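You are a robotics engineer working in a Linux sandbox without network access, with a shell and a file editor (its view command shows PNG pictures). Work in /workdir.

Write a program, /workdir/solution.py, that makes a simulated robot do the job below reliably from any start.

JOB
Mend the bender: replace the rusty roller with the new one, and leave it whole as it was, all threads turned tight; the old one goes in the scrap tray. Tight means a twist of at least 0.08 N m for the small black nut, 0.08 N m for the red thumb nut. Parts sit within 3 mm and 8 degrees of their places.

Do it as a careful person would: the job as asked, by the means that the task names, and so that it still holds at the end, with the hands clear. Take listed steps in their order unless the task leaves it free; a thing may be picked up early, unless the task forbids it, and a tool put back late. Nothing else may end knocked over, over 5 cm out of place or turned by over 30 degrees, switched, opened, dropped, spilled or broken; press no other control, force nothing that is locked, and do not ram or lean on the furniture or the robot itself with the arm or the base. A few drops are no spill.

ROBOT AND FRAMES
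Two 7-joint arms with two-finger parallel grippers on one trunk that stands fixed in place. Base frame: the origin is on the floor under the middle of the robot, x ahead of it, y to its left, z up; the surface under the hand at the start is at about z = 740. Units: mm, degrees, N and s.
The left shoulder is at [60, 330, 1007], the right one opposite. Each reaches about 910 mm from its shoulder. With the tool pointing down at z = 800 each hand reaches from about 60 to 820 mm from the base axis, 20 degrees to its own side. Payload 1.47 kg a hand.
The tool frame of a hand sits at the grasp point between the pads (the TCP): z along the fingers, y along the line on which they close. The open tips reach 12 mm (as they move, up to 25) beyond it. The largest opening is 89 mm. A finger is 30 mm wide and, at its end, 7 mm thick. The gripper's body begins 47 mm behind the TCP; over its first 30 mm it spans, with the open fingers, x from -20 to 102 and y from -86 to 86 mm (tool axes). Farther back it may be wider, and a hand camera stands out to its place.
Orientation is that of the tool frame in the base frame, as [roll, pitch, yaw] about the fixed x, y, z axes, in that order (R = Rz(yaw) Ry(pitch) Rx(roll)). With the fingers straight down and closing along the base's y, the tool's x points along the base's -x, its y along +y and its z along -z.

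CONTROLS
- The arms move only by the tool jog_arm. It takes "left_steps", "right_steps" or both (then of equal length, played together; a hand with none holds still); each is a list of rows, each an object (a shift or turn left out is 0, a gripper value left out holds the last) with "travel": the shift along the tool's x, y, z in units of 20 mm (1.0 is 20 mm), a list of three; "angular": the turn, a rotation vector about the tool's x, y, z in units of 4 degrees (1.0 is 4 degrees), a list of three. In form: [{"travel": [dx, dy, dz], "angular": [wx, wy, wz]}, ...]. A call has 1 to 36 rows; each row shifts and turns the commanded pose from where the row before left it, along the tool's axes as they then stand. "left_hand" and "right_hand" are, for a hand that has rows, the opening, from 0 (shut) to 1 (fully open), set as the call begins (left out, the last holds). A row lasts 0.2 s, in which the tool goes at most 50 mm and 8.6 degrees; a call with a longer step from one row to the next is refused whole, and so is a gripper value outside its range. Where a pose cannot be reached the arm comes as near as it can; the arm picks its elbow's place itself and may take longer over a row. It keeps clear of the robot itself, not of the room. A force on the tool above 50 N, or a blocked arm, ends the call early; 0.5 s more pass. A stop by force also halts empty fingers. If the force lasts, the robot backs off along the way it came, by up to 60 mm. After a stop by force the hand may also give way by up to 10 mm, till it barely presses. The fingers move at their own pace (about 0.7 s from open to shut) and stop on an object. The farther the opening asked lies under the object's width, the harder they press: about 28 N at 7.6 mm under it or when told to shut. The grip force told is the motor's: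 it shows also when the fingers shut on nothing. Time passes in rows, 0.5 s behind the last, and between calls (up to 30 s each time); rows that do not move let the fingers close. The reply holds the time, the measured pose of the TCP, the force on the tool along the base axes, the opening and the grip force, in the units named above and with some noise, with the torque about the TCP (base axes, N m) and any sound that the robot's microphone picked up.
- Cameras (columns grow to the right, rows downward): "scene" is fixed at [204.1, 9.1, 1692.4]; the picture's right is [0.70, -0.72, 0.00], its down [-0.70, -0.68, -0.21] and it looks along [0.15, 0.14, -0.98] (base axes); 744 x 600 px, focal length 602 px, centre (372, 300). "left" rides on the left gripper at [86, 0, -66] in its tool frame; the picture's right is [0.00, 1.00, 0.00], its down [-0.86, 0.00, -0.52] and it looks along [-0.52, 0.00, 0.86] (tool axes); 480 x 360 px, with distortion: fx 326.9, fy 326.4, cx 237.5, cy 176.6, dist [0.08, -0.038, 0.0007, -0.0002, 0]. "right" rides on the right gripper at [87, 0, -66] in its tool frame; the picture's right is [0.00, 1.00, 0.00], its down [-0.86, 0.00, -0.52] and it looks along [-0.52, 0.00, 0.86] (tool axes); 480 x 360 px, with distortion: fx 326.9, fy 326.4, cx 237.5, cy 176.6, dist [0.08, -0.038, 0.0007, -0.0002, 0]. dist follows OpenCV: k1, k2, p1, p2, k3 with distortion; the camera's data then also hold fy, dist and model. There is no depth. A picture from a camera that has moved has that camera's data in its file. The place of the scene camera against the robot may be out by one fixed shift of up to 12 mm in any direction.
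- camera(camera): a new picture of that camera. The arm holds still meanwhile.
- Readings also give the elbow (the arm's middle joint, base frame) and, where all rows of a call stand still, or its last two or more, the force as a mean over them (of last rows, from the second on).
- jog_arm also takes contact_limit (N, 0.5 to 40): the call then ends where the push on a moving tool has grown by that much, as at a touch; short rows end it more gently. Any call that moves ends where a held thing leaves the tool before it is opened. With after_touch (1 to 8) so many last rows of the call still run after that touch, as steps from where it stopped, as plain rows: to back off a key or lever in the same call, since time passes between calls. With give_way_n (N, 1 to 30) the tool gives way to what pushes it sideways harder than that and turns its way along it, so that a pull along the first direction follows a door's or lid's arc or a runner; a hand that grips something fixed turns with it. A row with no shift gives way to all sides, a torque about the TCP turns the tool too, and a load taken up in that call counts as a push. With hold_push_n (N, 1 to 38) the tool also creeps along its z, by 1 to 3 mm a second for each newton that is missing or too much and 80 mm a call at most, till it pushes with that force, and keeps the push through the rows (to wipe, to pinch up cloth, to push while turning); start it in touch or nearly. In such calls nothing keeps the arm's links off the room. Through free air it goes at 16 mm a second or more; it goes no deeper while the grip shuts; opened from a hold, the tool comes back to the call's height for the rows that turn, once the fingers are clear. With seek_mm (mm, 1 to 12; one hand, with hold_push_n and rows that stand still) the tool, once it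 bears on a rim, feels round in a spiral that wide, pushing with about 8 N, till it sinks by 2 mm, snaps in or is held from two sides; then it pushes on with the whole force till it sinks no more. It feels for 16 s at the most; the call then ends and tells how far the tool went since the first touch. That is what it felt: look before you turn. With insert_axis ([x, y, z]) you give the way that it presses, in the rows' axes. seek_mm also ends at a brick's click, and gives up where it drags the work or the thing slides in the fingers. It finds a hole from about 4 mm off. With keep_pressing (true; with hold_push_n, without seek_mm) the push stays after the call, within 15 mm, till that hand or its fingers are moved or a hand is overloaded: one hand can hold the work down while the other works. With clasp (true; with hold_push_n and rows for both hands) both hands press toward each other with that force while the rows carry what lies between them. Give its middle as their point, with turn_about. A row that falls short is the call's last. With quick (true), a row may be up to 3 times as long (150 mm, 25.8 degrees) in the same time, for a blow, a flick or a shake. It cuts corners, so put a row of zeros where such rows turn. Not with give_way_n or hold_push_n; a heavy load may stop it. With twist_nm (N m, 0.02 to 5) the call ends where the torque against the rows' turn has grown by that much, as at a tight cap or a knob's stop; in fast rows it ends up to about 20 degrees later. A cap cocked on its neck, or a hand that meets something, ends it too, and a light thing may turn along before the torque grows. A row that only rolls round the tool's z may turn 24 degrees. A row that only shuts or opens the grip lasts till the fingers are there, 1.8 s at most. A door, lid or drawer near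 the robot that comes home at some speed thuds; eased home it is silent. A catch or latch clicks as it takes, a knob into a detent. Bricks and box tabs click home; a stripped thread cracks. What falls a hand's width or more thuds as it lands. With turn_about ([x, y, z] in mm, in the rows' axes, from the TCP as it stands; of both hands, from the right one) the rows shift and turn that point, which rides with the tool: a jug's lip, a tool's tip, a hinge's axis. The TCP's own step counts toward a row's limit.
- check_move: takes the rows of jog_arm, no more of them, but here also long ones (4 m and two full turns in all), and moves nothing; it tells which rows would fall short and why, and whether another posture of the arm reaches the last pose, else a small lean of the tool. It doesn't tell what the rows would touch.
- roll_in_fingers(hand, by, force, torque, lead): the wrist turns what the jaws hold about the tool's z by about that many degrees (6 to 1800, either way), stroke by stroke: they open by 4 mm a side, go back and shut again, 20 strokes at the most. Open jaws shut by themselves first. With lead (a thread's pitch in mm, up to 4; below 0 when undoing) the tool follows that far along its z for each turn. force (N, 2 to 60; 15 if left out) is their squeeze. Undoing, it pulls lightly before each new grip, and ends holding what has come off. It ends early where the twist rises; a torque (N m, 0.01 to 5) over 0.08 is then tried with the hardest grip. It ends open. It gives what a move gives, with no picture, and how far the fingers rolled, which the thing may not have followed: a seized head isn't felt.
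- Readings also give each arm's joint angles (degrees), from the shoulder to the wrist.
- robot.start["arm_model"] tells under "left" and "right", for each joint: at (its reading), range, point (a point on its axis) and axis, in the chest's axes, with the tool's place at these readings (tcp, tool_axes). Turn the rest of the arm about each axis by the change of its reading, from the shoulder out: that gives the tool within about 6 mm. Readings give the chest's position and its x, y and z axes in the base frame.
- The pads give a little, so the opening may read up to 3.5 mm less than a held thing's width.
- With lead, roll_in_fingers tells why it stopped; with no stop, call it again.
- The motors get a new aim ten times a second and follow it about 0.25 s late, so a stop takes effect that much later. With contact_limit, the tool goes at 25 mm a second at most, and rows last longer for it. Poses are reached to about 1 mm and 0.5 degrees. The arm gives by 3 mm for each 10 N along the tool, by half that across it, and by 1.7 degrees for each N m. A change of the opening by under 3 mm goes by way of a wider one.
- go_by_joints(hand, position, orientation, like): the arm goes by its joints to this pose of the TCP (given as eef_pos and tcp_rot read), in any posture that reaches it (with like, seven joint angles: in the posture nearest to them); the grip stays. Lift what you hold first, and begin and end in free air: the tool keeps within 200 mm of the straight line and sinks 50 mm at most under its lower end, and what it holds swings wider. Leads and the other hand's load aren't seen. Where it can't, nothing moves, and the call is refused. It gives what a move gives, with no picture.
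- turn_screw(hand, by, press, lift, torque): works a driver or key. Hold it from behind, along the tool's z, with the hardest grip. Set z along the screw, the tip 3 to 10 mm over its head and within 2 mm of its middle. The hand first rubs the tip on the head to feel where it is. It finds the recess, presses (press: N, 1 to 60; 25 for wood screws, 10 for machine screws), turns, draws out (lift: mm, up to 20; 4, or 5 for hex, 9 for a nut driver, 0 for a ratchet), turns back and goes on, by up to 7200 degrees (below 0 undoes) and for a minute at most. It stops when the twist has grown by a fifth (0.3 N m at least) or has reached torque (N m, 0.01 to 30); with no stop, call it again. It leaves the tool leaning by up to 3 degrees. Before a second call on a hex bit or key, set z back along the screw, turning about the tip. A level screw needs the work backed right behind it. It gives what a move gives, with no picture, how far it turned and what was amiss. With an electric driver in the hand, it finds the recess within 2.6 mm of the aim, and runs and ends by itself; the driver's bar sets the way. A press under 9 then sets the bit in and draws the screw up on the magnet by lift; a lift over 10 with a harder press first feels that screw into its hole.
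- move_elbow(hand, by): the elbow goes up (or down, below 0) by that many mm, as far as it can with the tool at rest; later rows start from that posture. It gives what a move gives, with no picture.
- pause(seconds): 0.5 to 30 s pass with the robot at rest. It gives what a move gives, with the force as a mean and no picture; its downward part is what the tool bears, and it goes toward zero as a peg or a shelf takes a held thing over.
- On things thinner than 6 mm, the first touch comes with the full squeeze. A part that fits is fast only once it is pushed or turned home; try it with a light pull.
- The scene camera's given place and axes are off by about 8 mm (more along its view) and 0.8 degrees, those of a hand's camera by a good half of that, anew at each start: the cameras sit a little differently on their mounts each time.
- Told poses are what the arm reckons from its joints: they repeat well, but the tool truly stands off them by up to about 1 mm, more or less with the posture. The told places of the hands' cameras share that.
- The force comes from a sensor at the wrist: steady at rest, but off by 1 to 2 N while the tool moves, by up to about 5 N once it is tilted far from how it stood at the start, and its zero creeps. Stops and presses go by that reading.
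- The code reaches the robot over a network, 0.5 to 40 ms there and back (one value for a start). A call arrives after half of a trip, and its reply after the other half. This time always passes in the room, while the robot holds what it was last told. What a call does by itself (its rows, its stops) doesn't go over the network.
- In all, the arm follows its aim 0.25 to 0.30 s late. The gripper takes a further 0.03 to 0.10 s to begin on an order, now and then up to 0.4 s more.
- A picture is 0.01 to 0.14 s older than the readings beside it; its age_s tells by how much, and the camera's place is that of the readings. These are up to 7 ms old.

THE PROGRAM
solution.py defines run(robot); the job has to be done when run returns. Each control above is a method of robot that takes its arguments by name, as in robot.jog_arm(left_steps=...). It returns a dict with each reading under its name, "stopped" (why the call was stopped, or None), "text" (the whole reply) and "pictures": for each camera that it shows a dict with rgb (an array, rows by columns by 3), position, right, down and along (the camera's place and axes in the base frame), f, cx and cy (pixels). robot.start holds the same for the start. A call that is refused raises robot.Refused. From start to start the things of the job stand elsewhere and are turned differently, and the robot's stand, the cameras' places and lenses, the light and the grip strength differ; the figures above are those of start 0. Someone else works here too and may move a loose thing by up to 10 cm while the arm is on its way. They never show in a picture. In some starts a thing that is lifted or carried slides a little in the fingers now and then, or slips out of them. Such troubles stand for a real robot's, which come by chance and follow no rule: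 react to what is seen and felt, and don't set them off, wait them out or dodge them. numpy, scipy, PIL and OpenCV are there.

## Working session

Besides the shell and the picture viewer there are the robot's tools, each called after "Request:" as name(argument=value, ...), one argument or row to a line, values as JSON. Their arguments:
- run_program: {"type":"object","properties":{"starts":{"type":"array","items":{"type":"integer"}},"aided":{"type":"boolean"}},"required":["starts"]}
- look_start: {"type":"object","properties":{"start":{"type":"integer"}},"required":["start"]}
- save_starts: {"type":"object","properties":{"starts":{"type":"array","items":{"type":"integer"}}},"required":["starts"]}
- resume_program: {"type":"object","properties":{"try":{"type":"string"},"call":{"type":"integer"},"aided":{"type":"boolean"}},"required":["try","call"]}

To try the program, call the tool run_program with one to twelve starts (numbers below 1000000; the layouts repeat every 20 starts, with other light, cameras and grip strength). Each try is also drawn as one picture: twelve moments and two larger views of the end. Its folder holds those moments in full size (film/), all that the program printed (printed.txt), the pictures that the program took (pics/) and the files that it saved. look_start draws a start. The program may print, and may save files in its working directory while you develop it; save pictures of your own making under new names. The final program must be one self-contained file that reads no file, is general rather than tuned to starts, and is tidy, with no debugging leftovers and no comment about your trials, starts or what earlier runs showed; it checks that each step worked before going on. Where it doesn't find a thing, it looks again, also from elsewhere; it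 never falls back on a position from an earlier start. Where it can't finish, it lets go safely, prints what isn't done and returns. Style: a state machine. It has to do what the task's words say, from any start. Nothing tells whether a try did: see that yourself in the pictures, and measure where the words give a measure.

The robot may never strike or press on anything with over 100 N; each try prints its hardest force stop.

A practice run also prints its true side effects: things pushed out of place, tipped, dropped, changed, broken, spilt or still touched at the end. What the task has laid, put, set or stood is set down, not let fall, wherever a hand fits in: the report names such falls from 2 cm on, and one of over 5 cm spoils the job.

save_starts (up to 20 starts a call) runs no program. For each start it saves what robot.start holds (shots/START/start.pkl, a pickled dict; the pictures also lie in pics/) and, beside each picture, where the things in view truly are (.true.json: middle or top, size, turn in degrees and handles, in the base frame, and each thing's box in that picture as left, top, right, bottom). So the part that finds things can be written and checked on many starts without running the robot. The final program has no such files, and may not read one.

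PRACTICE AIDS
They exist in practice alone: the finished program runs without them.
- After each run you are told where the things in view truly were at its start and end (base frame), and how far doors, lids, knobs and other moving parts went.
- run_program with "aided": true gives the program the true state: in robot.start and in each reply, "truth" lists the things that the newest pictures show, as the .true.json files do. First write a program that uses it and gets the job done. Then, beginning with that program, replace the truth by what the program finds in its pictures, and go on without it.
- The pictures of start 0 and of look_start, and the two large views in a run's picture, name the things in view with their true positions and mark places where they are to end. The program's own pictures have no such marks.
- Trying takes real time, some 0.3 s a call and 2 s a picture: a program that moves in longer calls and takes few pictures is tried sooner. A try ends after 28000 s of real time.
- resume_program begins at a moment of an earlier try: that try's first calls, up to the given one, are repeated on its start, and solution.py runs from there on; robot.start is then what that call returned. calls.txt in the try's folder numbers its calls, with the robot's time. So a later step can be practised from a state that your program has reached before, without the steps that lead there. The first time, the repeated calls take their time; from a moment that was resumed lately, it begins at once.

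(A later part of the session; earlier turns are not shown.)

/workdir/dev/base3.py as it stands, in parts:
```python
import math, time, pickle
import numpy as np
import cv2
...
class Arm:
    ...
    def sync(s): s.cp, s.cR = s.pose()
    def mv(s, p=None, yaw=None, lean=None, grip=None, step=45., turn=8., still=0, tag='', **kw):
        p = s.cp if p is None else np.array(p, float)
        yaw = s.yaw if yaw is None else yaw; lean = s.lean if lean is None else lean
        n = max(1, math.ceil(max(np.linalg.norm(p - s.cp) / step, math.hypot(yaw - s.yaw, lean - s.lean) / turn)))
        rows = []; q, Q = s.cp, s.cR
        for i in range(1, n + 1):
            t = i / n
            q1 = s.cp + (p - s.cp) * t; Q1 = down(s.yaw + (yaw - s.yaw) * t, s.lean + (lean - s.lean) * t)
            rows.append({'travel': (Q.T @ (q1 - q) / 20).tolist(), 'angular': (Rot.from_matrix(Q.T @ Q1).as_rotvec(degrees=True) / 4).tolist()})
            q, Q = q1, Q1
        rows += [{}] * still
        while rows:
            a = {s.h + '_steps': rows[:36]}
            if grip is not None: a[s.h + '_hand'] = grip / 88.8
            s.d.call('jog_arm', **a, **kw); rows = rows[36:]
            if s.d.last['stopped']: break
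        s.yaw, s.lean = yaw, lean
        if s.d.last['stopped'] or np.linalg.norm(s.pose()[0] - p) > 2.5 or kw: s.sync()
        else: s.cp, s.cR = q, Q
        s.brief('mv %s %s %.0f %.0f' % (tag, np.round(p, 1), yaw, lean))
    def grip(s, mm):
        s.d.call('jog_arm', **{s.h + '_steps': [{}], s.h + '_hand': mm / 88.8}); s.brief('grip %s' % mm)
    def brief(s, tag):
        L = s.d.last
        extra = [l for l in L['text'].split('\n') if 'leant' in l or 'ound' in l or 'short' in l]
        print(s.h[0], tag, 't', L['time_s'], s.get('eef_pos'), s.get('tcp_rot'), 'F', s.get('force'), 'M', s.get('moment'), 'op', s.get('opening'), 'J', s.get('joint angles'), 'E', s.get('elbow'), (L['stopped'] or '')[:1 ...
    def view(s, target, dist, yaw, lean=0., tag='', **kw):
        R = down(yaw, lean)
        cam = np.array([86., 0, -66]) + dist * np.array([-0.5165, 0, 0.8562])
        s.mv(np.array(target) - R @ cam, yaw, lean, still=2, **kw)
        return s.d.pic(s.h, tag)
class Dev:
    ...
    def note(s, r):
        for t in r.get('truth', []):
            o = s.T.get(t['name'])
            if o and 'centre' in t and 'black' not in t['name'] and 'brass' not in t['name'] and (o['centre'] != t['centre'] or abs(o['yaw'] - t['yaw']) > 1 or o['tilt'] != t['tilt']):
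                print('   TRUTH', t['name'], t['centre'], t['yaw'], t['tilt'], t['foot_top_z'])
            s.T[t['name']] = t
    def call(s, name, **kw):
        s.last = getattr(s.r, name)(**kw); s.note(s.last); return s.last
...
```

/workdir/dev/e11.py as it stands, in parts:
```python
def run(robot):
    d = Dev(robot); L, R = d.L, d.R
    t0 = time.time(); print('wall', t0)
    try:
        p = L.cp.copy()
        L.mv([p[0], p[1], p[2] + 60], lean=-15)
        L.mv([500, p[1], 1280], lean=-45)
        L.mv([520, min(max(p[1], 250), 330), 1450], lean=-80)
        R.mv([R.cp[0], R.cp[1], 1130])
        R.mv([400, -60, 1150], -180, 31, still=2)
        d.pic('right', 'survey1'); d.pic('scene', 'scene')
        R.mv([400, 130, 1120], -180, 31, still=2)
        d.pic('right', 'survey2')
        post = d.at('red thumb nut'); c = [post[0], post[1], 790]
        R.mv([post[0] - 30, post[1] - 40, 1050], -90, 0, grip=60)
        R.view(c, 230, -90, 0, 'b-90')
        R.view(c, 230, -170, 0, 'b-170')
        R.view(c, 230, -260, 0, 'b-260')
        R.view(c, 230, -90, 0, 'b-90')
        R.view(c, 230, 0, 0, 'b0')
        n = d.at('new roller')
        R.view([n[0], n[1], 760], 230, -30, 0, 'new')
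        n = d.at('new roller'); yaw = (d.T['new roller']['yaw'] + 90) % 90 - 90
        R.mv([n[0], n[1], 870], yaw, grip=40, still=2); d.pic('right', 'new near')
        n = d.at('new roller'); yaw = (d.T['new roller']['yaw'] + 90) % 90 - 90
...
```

View /workdir/runs/013_start1/film.png

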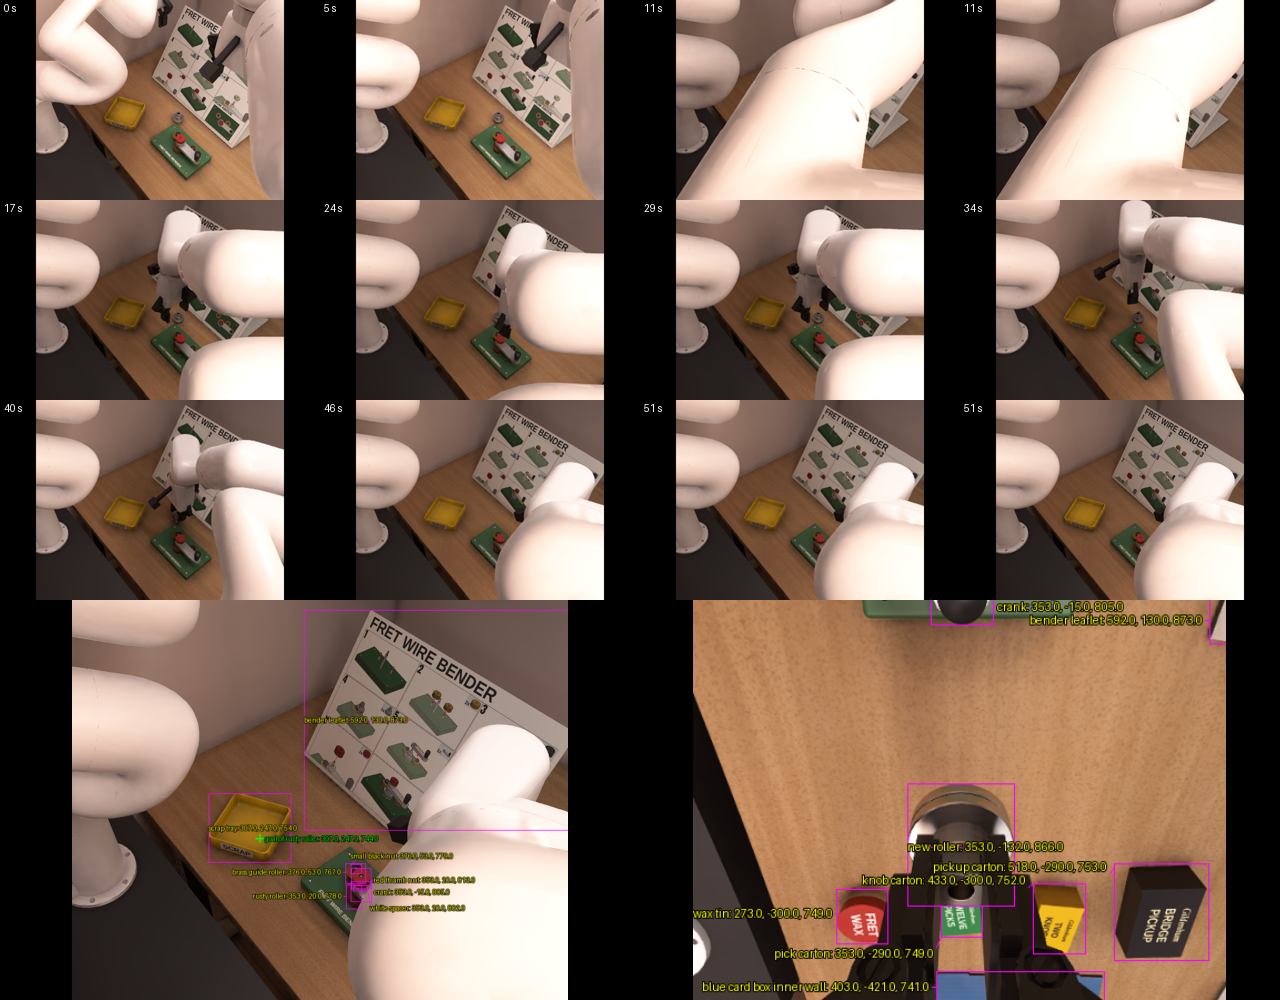

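```bash
cd /workdir; cat > dev/fk.py <<'E'
import numpy as np
from scipy.spatial.transform import Rotation as Rot
def forward(model, chest, q):
    R, t = np.eye(3), np.array(chest, float)
    pts = []
    for a, p, d in zip(model['axis'], model['point'], np.subtract(q, model['at'])):
        pts.append(R @ p + t)
        S = Rot.from_rotvec(np.multiply(a, d), degrees=True).as_matrix()
        t = t + R @ (p - S @ p); R = R @ S
    return R @ model['tcp'] + t, R @ np.array(model['tool_axes']).T, np.array(pts)
E
python3 - <<'E'
import pickle,sys; sys.path.insert(0,'dev')
from fk import *
np.set_printoptions(precision=0,suppress=True,linewidth=200)
for s in range(20):
    st=pickle.load(open(f'shots/{s}/start.pkl','rb'))
    m=st['arm_model']['left']; q0=np.array(m['at']); c=st['chest position']
    q1=np.array([12,-10,0,75,0,0,q0[6]])
    E=[];W=[];T=[];C=[]
    for t in np.linspace(0,1,21):
        p,R,pts=forward(m,c,q0+(q1-q0)*t); E.append(pts[3]);W.append(pts[4]);T.append(p);C.append(p+R@[100,0,-66])
    E,W,T,C=map(np.array,(E,W,T,C))
    dev=np.linalg.norm(np.cross(T-T[0],(T[-1]-T[0])/np.linalg.norm(T[-1]-T[0])),axis=1).max()
    print(s,'elbow y',E[0,1].round(),E[:,1].max().round(),'wrist y',W[0,1].round(),W[:,1].max().round(),'tcp y',T[0,1].round(),T[:,1].max().round(),'zmin',(T[:,2].min()-T[0,2]).round(),'end',E[-1],W[-1],T[-1],C[-1],'dev',dev.round(),'scene',np.array(st['pictures']['scene']['position']))
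E
```

```text
0 elbow y 417.0 417.0 wrist y 264.0 272.0 tcp y 227.0 232.0 zmin 0.0 end [  61.  330. 1305.] [ 332.  272. 1520.] [ 520.  232. 1693.] [ 488.  190. 1585.] dev 127.0 scene [ 204.    9. 1692.]
1 elbow y 97.0 330.0 wrist y 283.0 338.0 tcp y 336.0 401.0 zmin -63.0 end [  61.  330. 1305.] [ 333.  272. 1520.] [ 520.  232. 1693.] [ 505.  308. 1601.] dev 249.0 scene [   8. -290. 1490.]
2 elbow y 415.0 415.0 wrist y 260.0 272.0 tcp y 224.0 232.0 zmin 0.0 end [  61.  330. 1305.] [ 333.  272. 1520.] [ 520.  232. 1693.] [ 488.  190. 1585.] dev 129.0 scene [ 168. -599. 1165.]
3 elbow y 226.0 330.0 wrist y 374.0 374.0 tcp y 412.0 412.0 zmin 0.0 end [  61.  330. 1305.] [ 332.  272. 1520.] [ 520.  232. 1693.] [ 508.  285. 1586.] dev 121.0 scene [ 112.  154. 1738.]
4 elbow y 109.0 330.0 wrist y 303.0 375.0 tcp y 361.0 444.0 zmin -72.0 end [  61.  330. 1305.] [ 332.  272. 1520.] [ 520.  232. 1693.] [ 504.  313. 1606.] dev 253.0 scene [ 194. -495. 1303.]
5 elbow y 366.0 366.0 wrist y 272.0 272.0 tcp y 252.0 252.0 zmin 0.0 end [  61.  330. 1305.] [ 332.  272. 1520.] [ 520.  232. 1693.] [ 495.  209. 1578.] dev 131.0 scene [ 139.   78. 1652.]
6 elbow y 468.0 468.0 wrist y 326.0 326.0 tcp y 289.0 289.0 zmin 0.0 end [  61.  330. 1305.] [ 332.  272. 1520.] [ 520.  232. 1693.] [ 487.  190. 1585.] dev 104.0 scene [ 184.  161. 1699.]
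7 elbow y 225.0 330.0 wrist y 306.0 306.0 tcp y 328.0 328.0 zmin 0.0 end [  61.  330. 1305.] [ 332.  272. 1520.] [ 520.  232. 1693.] [ 507.  266. 1578.] dev 115.0 scene [  19.  -49. 1630.]
8 elbow y 362.0 362.0 wrist y 275.0 275.0 tcp y 255.0 255.0 zmin 0.0 end [  61.  330. 1305.] [ 332.  272. 1520.] [ 520.  232. 1693.] [ 496.  211. 1577.] dev 131.0 scene [ 144.  153. 1726.]
9 elbow y 368.0 368.0 wrist y 223.0 272.0 tcp y 190.0 232.0 zmin 0.0 end [  61.  330. 1305.] [ 332.  272. 1520.] [ 520.  232. 1693.] [ 490.  195. 1583.] dev 134.0 scene [   7.   63. 1676.]
10 elbow y 362.0 362.0 wrist y 273.0 273.0 tcp y 253.0 253.0 zmin 0.0 end [  61.  330. 1305.] [ 332.  272. 1520.] [ 520.  232. 1693.] [ 496.  211. 1577.] dev 132.0 scene [ 211.  129. 1675.]
11 elbow y 359.0 359.0 wrist y 315.0 315.0 tcp y 304.0 304.0 zmin 0.0 end [  61.  330. 1305.] [ 333.  272. 1520.] [ 520.  232. 1693.] [ 499.  222. 1575.] dev 141.0 scene [ 206.  176. 1670.]
12 elbow y 353.0 353.0 wrist y 211.0 272.0 tcp y 180.0 232.0 zmin 0.0 end [  61.  330. 1305.] [ 332.  272. 1520.] [ 520.  232. 1693.] [ 490.  196. 1582.] dev 134.0 scene [ 102.  -82. 1688.]
13 elbow y 278.0 330.0 wrist y 409.0 409.0 tcp y 440.0 440.0 zmin 0.0 end [  61.  330. 1305.] [ 332.  272. 1520.] [ 520.  232. 1693.] [ 507.  276. 1582.] dev 139.0 scene [ -77.   26. 2016.]
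14 elbow y 351.0 351.0 wrist y 294.0 294.0 tcp y 280.0 280.0 zmin 0.0 end [  61.  330. 1305.] [ 332.  272. 1520.] [ 520.  232. 1693.] [ 498.  219. 1576.] dev 138.0 scene [  77.   61. 1654.]
15 elbow y 362.0 362.0 wrist y 262.0 272.0 tcp y 239.0 239.0 zmin 0.0 end [  61.  330. 1305.] [ 332.  272. 1519.] [ 520.  232. 1693.] [ 494.  207. 1578.] dev 127.0 scene [ 364. -332. 1553.]
16 elbow y 411.0 411.0 wrist y 331.0 331.0 tcp y 310.0 310.0 zmin 0.0 end [  61.  330. 1305.] [ 332.  272. 1520.] [ 520.  232. 1693.] [ 495.  209. 1578.] dev 128.0 scene [  15.  300. 2054.]
17 elbow y 369.0 369.0 wrist y 217.0 272.0 tcp y 184.0 232.0 zmin 0.0 end [  61.  330. 1304.] [ 332.  272. 1519.] [ 520.  232. 1693.] [ 489.  194. 1583.] dev 129.0 scene [ 160.   -7. 1649.]
18 elbow y 366.0 366.0 wrist y 249.0 272.0 tcp y 223.0 233.0 zmin 0.0 end [  61.  330. 1305.] [ 332.  272. 1520.] [ 520.  233. 1693.] [ 493.  203. 1580.] dev 136.0 scene [   1. -236. 1518.]
19 elbow y 358.0 358.0 wrist y 205.0 272.0 tcp y 171.0 232.0 zmin 0.0 end [  61.  330. 1305.] [ 332.  272. 1520.] [ 520.  232. 1693.] [ 489.  193. 1584.] dev 140.0 scene [ -21. -386. 1524.]
```

```bash
cd /workdir; python3 - <<'E'
s=open('dev/base3.py').read()
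s=s.replace("if o and 'centre' in t and","if o and 'centre' in t and 'yaw' in t and 'blue' not in t['name'] and")
s=s.replace("step=45.","step=42.").replace("turn=8.,","turn=7.5,")
s=s.replace("import math, time, pickle\n","import math, time, pickle, builtins\n_f = open('out.txt', 'w')\ndef print(*a): builtins.print(*a, file=_f, flush=True)\n")
s=s.replace("    def grip(s, mm):","    def elbow(s, by):\n        s.d.call('move_elbow', hand=s.h, by=by); s.brief('elbow')\n    def grip(s, mm):")
open('dev/base3.py','w').write(s)
s=open('dev/e11.py').read()
s=s.replace("""        L.mv([p[0], p[1], p[2] + 60], lean=-15)
        L.mv([500, p[1], 1280], lean=-45)
        L.mv([520, min(max(p[1], 250), 330), 1450], lean=-80)
""","""        L.elbow(300)
        L.mv([p[0] + 20, min(p[1], 330), p[2] + 90], lean=-15)
        L.mv([520, 280, 1450], lean=-80)
        L.elbow(300)
""").replace("        R.view(c, 230, -90, 0, 'b-90')\n        R.view(c, 230, -170","        R.elbow(200)\n        R.view(c, 230, -90, 0, 'b-90')\n        R.view(c, 230, -170")
open('dev/e11.py','w').write(s)
E
cat dev/base3.py dev/e11.py > solution.py
```

```text
(no output)
```

Request:
run_program(
  starts=[0,1,2,3,4,6,8,11,13,15],
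  aided=true,
)

```text
start 0: the program ran to its end; ended at 71 s after 60 calls; force stops 0; side effects: none; picture: runs/014_start0/film.png
truly, at the start (base frame, mm): new roller middle [392.0, -86.0, 758.0], turned -131.0 degrees; brass guide roller middle [426.0, 103.0, 767.0], turned -90.0 degrees; brass guide roller middle [426.0, 37.0, 767.0], turned -90.0 degrees; crank middle [403.0, 35.0, 805.0], turned -90.0 degrees; white spacer middle [403.0, 70.0, 802.0], turned -90.0 degrees; small black nut middle [426.0, 103.0, 779.0], turned -90.0 degrees; small black nut middle [426.0, 37.0, 779.0], turned -90.0 degrees; red thumb nut middle [403.0, 70.0, 813.0], turned -90.0 degrees; rusty roller middle [403.0, 70.0, 778.0], turned -90.0 degrees; scrap top [349.0, 266.0, 744.0], turned -125.0 degrees; scrap tray middle [349.0, 266.0, 754.0], turned -125.0 degrees; pick carton middle [403.0, -240.0, 749.0], turned -82.0 degrees; knob carton middle [483.0, -250.0, 752.0], turned -96.0 degrees; pickup carton middle [568.0, -240.0, 753.0], turned -86.0 degrees; wax tin middle [323.0, -250.0, 749.0], turned -90.0 degrees; bender leaflet middle [700.0, 191.0, 873.0], turned -84.0 degrees
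truly, at the end (base frame, mm): new roller middle [393.0, -86.0, 758.0], turned -131.0 degrees; brass guide roller middle [426.0, 103.0, 767.0], turned -90.0 degrees; brass guide roller middle [426.0, 37.0, 767.0], turned -90.0 degrees; crank middle [403.0, 35.0, 805.0], turned -90.0 degrees; white spacer middle [403.0, 70.0, 802.0], turned -90.0 degrees; small black nut middle [426.0, 103.0, 779.0], turned -90.0 degrees; small black nut middle [426.0, 37.0, 779.0], turned -90.0 degrees; red thumb nut middle [403.0, 70.0, 813.0], turned -90.0 degrees; rusty roller middle [403.0, 70.0, 778.0], turned -90.0 degrees; scrap top [349.0, 266.0, 744.0], turned -125.0 degrees; scrap tray middle [349.0, 266.0, 754.0], turned -125.0 degrees; bender leaflet middle [700.0, 191.0, 873.0], turned -84.0 degrees
truly, parts that move: blue card box inner wall turns from 90 (shut) to 0 (open) degrees: 0 at the start, 0 to 0 on the way, 0 at the end; blue card box wall top turns from 90 (shut) to 0 (open) degrees: 0 at the start, 0 to 0 on the way, 0 at the end; blue card box front wall turns from 90 (shut) to 0 (open) degrees: -0 at the start, -0 to -0 on the way, -0 at the end

start 1: the program ran to its end; ended at 78 s after 60 calls; force stops 0; side effects: none; picture: runs/014_start1/film.png
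truly, at the start (base frame, mm): new roller middle [438.0, 119.0, 758.0], turned 168.0 degrees; brass guide roller middle [376.0, 53.0, 767.0], turned -90.0 degrees; brass guide roller middle [376.0, -13.0, 767.0], turned -90.0 degrees; crank middle [353.0, -15.0, 805.0], turned -90.0 degrees; white spacer middle [353.0, 20.0, 802.0], turned -90.0 degrees; small black nut middle [376.0, 53.0, 779.0], turned -90.0 degrees; small black nut middle [376.0, -13.0, 779.0], turned -90.0 degrees; red thumb nut middle [353.0, 20.0, 813.0], turned -90.0 degrees; rusty roller middle [353.0, 20.0, 778.0], turned -90.0 degrees; scrap top [307.0, 247.0, 744.0], turned -60.0 degrees; bender leaflet middle [592.0, 130.0, 873.0], turned -91.0 degrees; scrap tray middle [307.0, 247.0, 754.0], turned -60.0 degrees; pick carton middle [353.0, -290.0, 749.0], turned -82.0 degrees; knob carton middle [433.0, -300.0, 752.0], turned -96.0 degrees; pickup carton middle [518.0, -290.0, 753.0], turned -86.0 degrees
truly, at the end (base frame, mm): new roller middle [462.0, 185.0, 758.0], turned 161.0 degrees; brass guide roller middle [376.0, 53.0, 767.0], turned -90.0 degrees; rusty roller middle [353.0, 20.0, 778.0], turned -90.0 degrees; scrap top [307.0, 247.0, 744.0], turned -60.0 degrees; scrap tray middle [307.0, 247.0, 754.0], turned -60.0 degrees; bender leaflet middle [592.0, 130.0, 873.0], turned -91.0 degrees
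truly, parts that move: blue card box inner wall turns from 90 (shut) to 0 (open) degrees: 0 at the start, 0 to 0 on the way, 0 at the end

start 2: the program ran to its end; ended at 74 s after 60 calls; force stops 0; side effects: none; picture: runs/014_start2/film.png
truly, at the start (base frame, mm): new roller middle [536.0, -17.0, 758.0], turned 98.0 degrees; brass guide roller middle [426.0, 103.0, 767.0], turned -90.0 degrees; brass guide roller middle [426.0, 37.0, 767.0], turned -90.0 degrees; crank middle [403.0, 35.0, 805.0], turned -90.0 degrees; white spacer middle [403.0, 70.0, 802.0], turned -90.0 degrees; small black nut middle [426.0, 103.0, 779.0], turned -90.0 degrees; small black nut middle [426.0, 37.0, 779.0], turned -90.0 degrees; red thumb nut middle [403.0, 70.0, 813.0], turned -90.0 degrees; rusty roller middle [403.0, 70.0, 778.0], turned -90.0 degrees; scrap top [329.0, 254.0, 744.0], turned -68.0 degrees; scrap tray middle [329.0, 254.0, 754.0], turned -68.0 degrees; pick carton middle [403.0, -240.0, 749.0], turned -82.0 degrees; wax tin middle [323.0, -250.0, 749.0], turned -90.0 degrees; bender leaflet middle [703.0, 129.0, 873.0], turned -94.0 degrees; knob carton middle [483.0, -250.0, 752.0], turned -96.0 degrees; pickup carton middle [568.0, -240.0, 753.0], turned -86.0 degrees
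truly, at the end (base frame, mm): new roller middle [536.0, -17.0, 758.0], turned 98.0 degrees; brass guide roller middle [426.0, 103.0, 767.0], turned -90.0 degrees; brass guide roller middle [426.0, 37.0, 767.0], turned -90.0 degrees; crank middle [403.0, 35.0, 805.0], turned -90.0 degrees; white spacer middle [403.0, 70.0, 802.0], turned -90.0 degrees; small black nut middle [426.0, 103.0, 779.0], turned -90.0 degrees; small black nut middle [426.0, 37.0, 779.0], turned -90.0 degrees; red thumb nut middle [403.0, 70.0, 813.0], turned -90.0 degrees; rusty roller middle [403.0, 70.0, 778.0], turned -90.0 degrees; scrap top [329.0, 254.0, 744.0], turned -68.0 degrees; scrap tray middle [329.0, 254.0, 754.0], turned -68.0 degrees; bender leaflet middle [703.0, 129.0, 873.0], turned -94.0 degrees
truly, parts that move: blue card box inner wall turns from 90 (shut) to 0 (open) degrees: 0 at the start, 0 to 0 on the way, 0 at the end

start 3: the program crashed; ended at 52 s after 43 calls; force stops 0; side effects: none; picture: runs/014_start3/film.png
truly, at the start (base frame, mm): new roller middle [255.0, -102.0, 758.0], turned 53.0 degrees; brass guide roller middle [376.0, 153.0, 767.0], turned -90.0 degrees; brass guide roller middle [376.0, 87.0, 767.0], turned -90.0 degrees; crank middle [353.0, 85.0, 805.0], turned -90.0 degrees; small black nut middle [376.0, 153.0, 779.0], turned -90.0 degrees; small black nut middle [376.0, 87.0, 779.0], turned -90.0 degrees; red thumb nut middle [353.0, 120.0, 813.0], turned -90.0 degrees; rusty roller middle [353.0, 120.0, 778.0], turned -90.0 degrees; scrap top [353.0, 367.0, 744.0], turned -73.0 degrees; scrap tray middle [353.0, 367.0, 754.0], turned -73.0 degrees; pickup carton middle [518.0, -190.0, 753.0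], turned -86.0 degrees; knob carton middle [433.0, -200.0, 752.0], turned -96.0 degrees; pick carton middle [353.0, -190.0, 749.0], turned -82.0 degrees; bender leaflet middle [656.0, 227.0, 873.0], turned -92.0 degrees; wax tin middle [273.0, -200.0, 749.0], turned -90.0 degrees
truly, at the end (base frame, mm): new roller middle [279.0, -81.0, 758.0], turned 40.0 degrees; brass guide roller middle [376.0, 153.0, 767.0], turned -90.0 degrees; brass guide roller middle [376.0, 87.0, 767.0], turned -90.0 degrees; crank middle [353.0, 85.0, 805.0], turned -90.0 degrees; small black nut middle [376.0, 153.0, 779.0], turned -90.0 degrees; small black nut middle [376.0, 87.0, 779.0], turned -90.0 degrees; red thumb nut middle [353.0, 120.0, 813.0], turned -90.0 degrees; rusty roller middle [353.0, 120.0, 778.0], turned -90.0 degrees; scrap top [353.0, 367.0, 744.0], turned -73.0 degrees; wax tin middle [273.0, -200.0, 749.0], turned -90.0 degrees; pick carton middle [353.0, -190.0, 749.0], turned -82.0 degrees; knob carton middle [433.0, -200.0, 752.0], turned -96.0 degrees; blue card box inner wall middle [403.0, -321.0, 741.0], turned to 0.0 degrees (shut 90.0, open 0.0); pickup carton middle [518.0, -190.0, 753.0], turned -86.0 degrees; blue card box right front ear middle [275.0, -381.0, 741.0], turned to -0.0 degrees (shut 90.0, open 0.0); blue card box wall top middle [403.0, -350.0, 741.0], turned to 0.0 degrees (shut 90.0, open 0.0)
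truly, parts that move: blue card box inner wall turns from 90 (shut) to 0 (open) degrees: 0 at the start, 0 to 0 on the way, 0 at the end; blue card box right front ear turns from 90 (shut) to 0 (open) degrees: -0 at the start, -0 to -0 on the way, -0 at the end; blue card box wall top turns from 90 (shut) to 0 (open) degrees: 0 at the start, 0 to 0 on the way, 0 at the end; blue card box front wall turns from 90 (shut) to 0 (open) degrees: -0 at the start, -0 to -0 on the way, -0 at the end
Traceback (most recent call last):
  File "solution.py", line 108, in run
    R.mv([n[0], n[1], 900], yaw); d.pic('right', 'carry')
    ~~~~^^^^^^^^^^^^^^^^^^^^^^^^
  File "solution.py", line 34, in mv
    s.d.call('jog_arm', **a, **kw); rows = rows[36:]
    ~~~~~~~~^^^^^^^^^^^^^^^^^^^^^^
  File "solution.py", line 65, in call
    s.last = getattr(s.r, name)(**kw); s.note(s.last); return s.last
             ~~~~~~~~~~~~~~~~~~^^^^^^
Refused: row 1 steps farther than a row can; nothing moved

start 4: the program ran to its end; ended at 78 s after 60 calls; force stops 0; side effects: none; picture: runs/014_start4/film.png
truly, at the start (base frame, mm): new roller middle [409.0, -29.0, 758.0], turned 178.0 degrees; brass guide roller middle [426.0, 153.0, 767.0], turned -90.0 degrees; brass guide roller middle [426.0, 87.0, 767.0], turned -90.0 degrees; crank middle [403.0, 85.0, 805.0], turned -90.0 degrees; white spacer middle [403.0, 120.0, 802.0], turned -90.0 degrees; small black nut middle [426.0, 153.0, 779.0], turned -90.0 degrees; small black nut middle [426.0, 87.0, 779.0], turned -90.0 degrees; red thumb nut middle [403.0, 120.0, 813.0], turned -90.0 degrees; rusty roller middle [403.0, 120.0, 778.0], turned -90.0 degrees; scrap top [458.0, 304.0, 744.0], turned -108.0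 degrees; scrap tray middle [458.0, 304.0, 754.0], turned -108.0 degrees; bender leaflet middle [709.0, 162.0, 873.0], turned -76.0 degrees; pick carton middle [403.0, -190.0, 749.0], turned -82.0 degrees; wax tin middle [323.0, -200.0, 749.0], turned -90.0 degrees; knob carton middle [483.0, -200.0, 752.0], turned -96.0 degrees; pickup carton middle [568.0, -190.0, 753.0], turned -86.0 degrees
truly, at the end (base frame, mm): new roller middle [410.0, -28.0, 758.0], turned 178.0 degrees; brass guide roller middle [426.0, 153.0, 767.0], turned -90.0 degrees; brass guide roller middle [426.0, 87.0, 767.0], turned -90.0 degrees; crank middle [403.0, 85.0, 805.0], turned -90.0 degrees; white spacer middle [403.0, 120.0, 802.0], turned -90.0 degrees; small black nut middle [426.0, 153.0, 779.0], turned -90.0 degrees; small black nut middle [426.0, 87.0, 779.0], turned -90.0 degrees; red thumb nut middle [403.0, 120.0, 813.0], turned -90.0 degrees; rusty roller middle [403.0, 120.0, 778.0], turned -90.0 degrees; scrap top [458.0, 304.0, 744.0], turned -108.0 degrees; scrap tray middle [458.0, 304.0, 754.0], turned -108.0 degrees; bender leaflet middle [709.0, 162.0, 873.0], turned -76.0 degrees
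truly, parts that move: blue card box inner wall turns from 90 (shut) to 0 (open) degrees: 0 at the start, 0 to 0 on the way, 0 at the end; blue card box wall top turns from 90 (shut) to 0 (open) degrees: 0 at the start, 0 to 0 on the way, 0 at the end

start 6: the program ran to its end; ended at 69 s after 60 calls; force stops 0; side effects: none; picture: runs/014_start6/film.png
truly, at the start (base frame, mm): new roller middle [335.0, -51.0, 758.0], turned -62.0 degrees; brass guide roller middle [376.0, 153.0, 767.0], turned -90.0 degrees; brass guide roller middle [376.0, 87.0, 767.0], turned -90.0 degrees; crank middle [353.0, 86.0, 805.0], turned -90.0 degrees; white spacer middle [353.0, 120.0, 802.0], turned -90.0 degrees; small black nut middle [376.0, 153.0, 779.0], turned -90.0 degrees; small black nut middle [376.0, 87.0, 779.0], turned -90.0 degrees; red thumb nut middle [353.0, 120.0, 813.0], turned -90.0 degrees; rusty roller middle [353.0, 120.0, 778.0], turned -90.0 degrees; scrap top [376.0, 305.0, 744.0], turned -109.0 degrees; scrap tray middle [376.0, 305.0, 754.0], turned -109.0 degrees; pick carton middle [353.0, -190.0, 749.0], turned -82.0 degrees; knob carton middle [433.0, -200.0, 752.0], turned -96.0 degrees; pickup carton middle [518.0, -190.0, 753.0], turned -86.0 degrees; wax tin middle [273.0, -200.0, 749.0], turned -90.0 degrees; bender leaflet middle [660.0, 194.0, 873.0], turned -92.0 degrees
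truly, at the end (base frame, mm): new roller middle [335.0, -52.0, 758.0], turned -62.0 degrees; brass guide roller middle [376.0, 153.0, 767.0], turned -90.0 degrees; brass guide roller middle [376.0, 87.0, 767.0], turned -90.0 degrees; crank middle [353.0, 86.0, 805.0], turned -90.0 degrees; white spacer middle [353.0, 120.0, 802.0], turned -90.0 degrees; small black nut middle [376.0, 153.0, 779.0], turned -90.0 degrees; small black nut middle [376.0, 87.0, 779.0], turned -90.0 degrees; red thumb nut middle [353.0, 120.0, 813.0], turned -90.0 degrees; rusty roller middle [353.0, 120.0, 778.0], turned -90.0 degrees; scrap top [376.0, 305.0, 744.0], turned -109.0 degrees; scrap tray middle [376.0, 305.0, 754.0], turned -109.0 degrees; bender leaflet middle [660.0, 194.0, 873.0], turned -92.0 degrees
truly, parts that move: blue card box inner wall turns from 90 (shut) to 0 (open) degrees: 0 at the start, 0 to 0 on the way, 0 at the end; blue card box wall top turns from 90 (shut) to 0 (open) degrees: 0 at the start, 0 to 0 on the way, 0 at the end; blue card box right front ear turns from 90 (shut) to 0 (open) degrees: -0 at the start, -0 to -0 on the way, -0 at the end

start 8: the program ran to its end; ended at 75 s after 60 calls; force stops 0; side effects: none; picture: runs/014_start8/film.png
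truly, at the start (base frame, mm): new roller middle [251.0, 5.0, 758.0], turned 173.0 degrees; brass guide roller middle [376.0, 53.0, 767.0], turned -90.0 degrees; brass guide roller middle [376.0, -13.0, 767.0], turned -90.0 degrees; crank middle [353.0, -15.0, 805.0], turned -90.0 degrees; white spacer middle [353.0, 20.0, 802.0], turned -90.0 degrees; small black nut middle [376.0, 53.0, 779.0], turned -90.0 degrees; small black nut middle [376.0, -13.0, 779.0], turned -90.0 degrees; red thumb nut middle [353.0, 20.0, 813.0], turned -90.0 degrees; rusty roller middle [353.0, 20.0, 778.0], turned -90.0 degrees; scrap top [380.0, 206.0, 744.0], turned -101.0 degrees; scrap tray middle [380.0, 206.0, 754.0], turned -101.0 degrees; bender leaflet middle [654.0, 20.0, 873.0], turned -87.0 degrees; knob carton middle [433.0, -300.0, 752.0], turned -96.0 degrees; pickup carton middle [518.0, -290.0, 753.0], turned -86.0 degrees; pick carton middle [353.0, -290.0, 749.0], turned -82.0 degrees; wax tin middle [273.0, -300.0, 749.0], turned -90.0 degrees
truly, at the end (base frame, mm): new roller middle [235.0, -62.0, 758.0], turned 167.0 degrees; brass guide roller middle [376.0, 53.0, 767.0], turned -90.0 degrees; brass guide roller middle [376.0, -13.0, 767.0], turned -90.0 degrees; crank middle [353.0, -15.0, 805.0], turned -90.0 degrees; white spacer middle [353.0, 20.0, 802.0], turned -90.0 degrees; small black nut middle [376.0, 53.0, 779.0], turned -90.0 degrees; red thumb nut middle [353.0, 20.0, 813.0], turned -90.0 degrees; rusty roller middle [353.0, 20.0, 778.0], turned -90.0 degrees; scrap top [380.0, 206.0, 744.0], turned -101.0 degrees; scrap tray middle [380.0, 206.0, 754.0], turned -101.0 degrees; bender leaflet middle [654.0, 20.0, 873.0], turned -87.0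 degrees
truly, parts that move: blue card box inner wall turns from 90 (shut) to 0 (open) degrees: 0 at the start, 0 to 0 on the way, 0 at the end

start 11: the program ran to its end; ended at 72 s after 60 calls; force stops 0; side effects: none; picture: runs/014_start11/film.png
truly, at the start (base frame, mm): new roller middle [483.0, 112.0, 758.0], turned 29.0 degrees; brass guide roller middle [376.0, 53.0, 767.0], turned -90.0 degrees; brass guide roller middle [376.0, -13.0, 767.0], turned -90.0 degrees; crank middle [353.0, -15.0, 805.0], turned -90.0 degrees; small black nut middle [376.0, 53.0, 779.0], turned -90.0 degrees; small black nut middle [376.0, -13.0, 779.0], turned -90.0 degrees; red thumb nut middle [353.0, 20.0, 813.0], turned -90.0 degrees; rusty roller middle [353.0, 20.0, 778.0], turned -90.0 degrees; scrap top [360.0, 246.0, 744.0], turned -82.0 degrees; scrap tray middle [360.0, 246.0, 754.0], turned -82.0 degrees; bender leaflet middle [668.0, 95.0, 873.0], turned -101.0 degrees; pick carton middle [353.0, -290.0, 749.0], turned -82.0 degrees; knob carton middle [433.0, -300.0, 752.0], turned -96.0 degrees; pickup carton middle [518.0, -290.0, 753.0], turned -86.0 degrees; wax tin middle [273.0, -300.0, 749.0], turned -90.0 degrees
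truly, at the end (base frame, mm): new roller middle [484.0, 112.0, 758.0], turned 29.0 degrees; brass guide roller middle [376.0, 53.0, 767.0], turned -90.0 degrees; small black nut middle [376.0, 53.0, 779.0], turned -90.0 degrees; red thumb nut middle [353.0, 20.0, 813.0], turned -90.0 degrees; scrap top [360.0, 246.0, 744.0], turned -82.0 degrees; scrap tray middle [360.0, 246.0, 754.0], turned -82.0 degrees; bender leaflet middle [668.0, 95.0, 873.0], turned -101.0 degrees
truly, parts that move: blue card box inner wall turns from 90 (shut) to 0 (open) degrees: 0 at the start, 0 to 0 on the way, 0 at the end

start 13: the program ran to its end; ended at 76 s after 60 calls; force stops 0; side effects: none; picture: runs/014_start13/film.png
truly, at the start (base frame, mm): new roller middle [298.0, 164.0, 758.0], turned 148.0 degrees; brass guide roller middle [426.0, 103.0, 767.0], turned -90.0 degrees; brass guide roller middle [426.0, 37.0, 767.0], turned -90.0 degrees; crank middle [403.0, 36.0, 805.0], turned -90.0 degrees; white spacer middle [403.0, 70.0, 802.0], turned -90.0 degrees; small black nut middle [426.0, 103.0, 779.0], turned -90.0 degrees; small black nut middle [426.0, 37.0, 779.0], turned -90.0 degrees; red thumb nut middle [403.0, 70.0, 813.0], turned -90.0 degrees; rusty roller middle [403.0, 70.0, 778.0], turned -90.0 degrees; scrap top [436.0, 294.0, 744.0], turned -118.0 degrees; knob carton middle [483.0, -250.0, 752.0], turned -96.0 degrees; pick carton middle [403.0, -240.0, 749.0], turned -82.0 degrees; pickup carton middle [568.0, -240.0, 753.0], turned -86.0 degrees; wax tin middle [323.0, -250.0, 749.0], turned -90.0 degrees; scrap tray middle [436.0, 294.0, 754.0], turned -118.0 degrees; bender leaflet middle [727.0, 140.0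, 873.0], turned -81.0 degrees
truly, at the end (base frame, mm): new roller middle [298.0, 165.0, 758.0], turned 148.0 degrees; brass guide roller middle [426.0, 37.0, 767.0], turned -90.0 degrees; crank middle [403.0, 36.0, 805.0], turned -90.0 degrees; small black nut middle [426.0, 37.0, 779.0], turned -90.0 degrees; scrap top [436.0, 294.0, 744.0], turned -118.0 degrees; scrap tray middle [436.0, 294.0, 754.0], turned -118.0 degrees; bender leaflet middle [727.0, 140.0, 873.0], turned -81.0 degrees
truly, parts that move: blue card box inner wall turns from 90 (shut) to 0 (open) degrees: 0 at the start, 0 to 0 on the way, 0 at the end; blue card box front wall turns from 90 (shut) to 0 (open) degrees: -0 at the start, -0 to -0 on the way, -0 at the end; blue card box right front ear turns from 90 (shut) to 0 (open) degrees: -0 at the start, -0 to -0 on the way, -0 at the end

start 15: the program ran to its end; ended at 72 s after 60 calls; force stops 0; side effects: none; picture: runs/014_start15/film.png
truly, at the start (base frame, mm): new roller middle [717.0, -107.0, 758.0], turned -160.0 degrees; brass guide roller middle [576.0, 53.0, 767.0], turned -90.0 degrees; brass guide roller middle [576.0, -13.0, 767.0], turned -90.0 degrees; crank middle [553.0, -14.0, 805.0], turned -90.0 degrees; white spacer middle [553.0, 20.0, 802.0], turned -90.0 degrees; small black nut middle [576.0, 53.0, 779.0], turned -90.0 degrees; small black nut middle [576.0, -13.0, 779.0], turned -90.0 degrees; red thumb nut middle [553.0, 20.0, 813.0], turned -90.0 degrees; rusty roller middle [553.0, 20.0, 778.0], turned -90.0 degrees; scrap top [614.0, 260.0, 744.0], turned -87.0 degrees; wax tin middle [473.0, -300.0, 749.0], turned -90.0 degrees; pick carton middle [553.0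, -290.0, 749.0], turned -82.0 degrees; scrap tray middle [614.0, 260.0, 754.0], turned -87.0 degrees
truly, at the end (base frame, mm): new roller middle [718.0, -107.0, 758.0], turned -160.0 degrees; brass guide roller middle [576.0, 53.0, 767.0], turned -90.0 degrees; brass guide roller middle [576.0, -13.0, 767.0], turned -90.0 degrees; crank middle [553.0, -14.0, 805.0], turned -90.0 degrees; white spacer middle [553.0, 20.0, 802.0], turned -90.0 degrees; small black nut middle [576.0, 53.0, 779.0], turned -90.0 degrees; small black nut middle [576.0, -13.0, 779.0], turned -90.0 degrees; red thumb nut middle [553.0, 20.0, 813.0], turned -90.0 degrees; rusty roller middle [553.0, 20.0, 778.0], turned -90.0 degrees; scrap top [614.0, 260.0, 744.0], turned -87.0 degrees; scrap tray middle [614.0, 260.0, 754.0], turned -87.0 degrees; bender leaflet middle [869.0, 75.0, 873.0], turned -86.0 degrees
truly, parts that move: blue card box inner wall turns from 90 (shut) to 0 (open) degrees: 0 at the start, 0 to 0 on the way, 0 at the end; blue card box wall top turns from 90 (shut) to 0 (open) degrees: 0 at the start, 0 to 0 on the way, 0 at the end
```

```bash
cd /workdir; grep -H wall runs/014*/out.txt | cut -c1-90
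```

```text
runs/014_start0/out.txt:wall 1798049609.5040567
runs/014_start0/out.txt:wall 1798049674.7963636 65.29230761528015
runs/014_start1/out.txt:wall 1798049608.3734848
runs/014_start1/out.txt:wall 1798049669.2956731 60.92218899726868
runs/014_start11/out.txt:wall 1798049556.4575646
runs/014_start11/out.txt:wall 1798049627.799536 71.34197187423706
runs/014_start13/out.txt:wall 1798049632.7054098
runs/014_start13/out.txt:wall 1798049700.2090175 67.50360870361328
runs/014_start15/out.txt:wall 1798049605.1922212
runs/014_start15/out.txt:wall 1798049669.7148967 64.52267599105835
runs/014_start2/out.txt:wall 1798049556.484471
runs/014_start2/out.txt:wall 1798049627.5766854 71.09221506118774
runs/014_start3/out.txt:wall 1798049633.970766
runs/014_start3/out.txt:wall 1798049677.29276 43.32199430465698
runs/014_start4/out.txt:wall 1798049612.7924633
runs/014_start4/out.txt:wall 1798049686.5643463 73.77188372612
runs/014_start6/out.txt:wall 1798049554.6227872
runs/014_start6/out.txt:wall 1798049620.0038524 65.38106608390808
runs/014_start8/out.txt:wall 1798049560.6612296
runs/014_start8/out.txt:wall 1798049637.8728917 77.21166276931763
```

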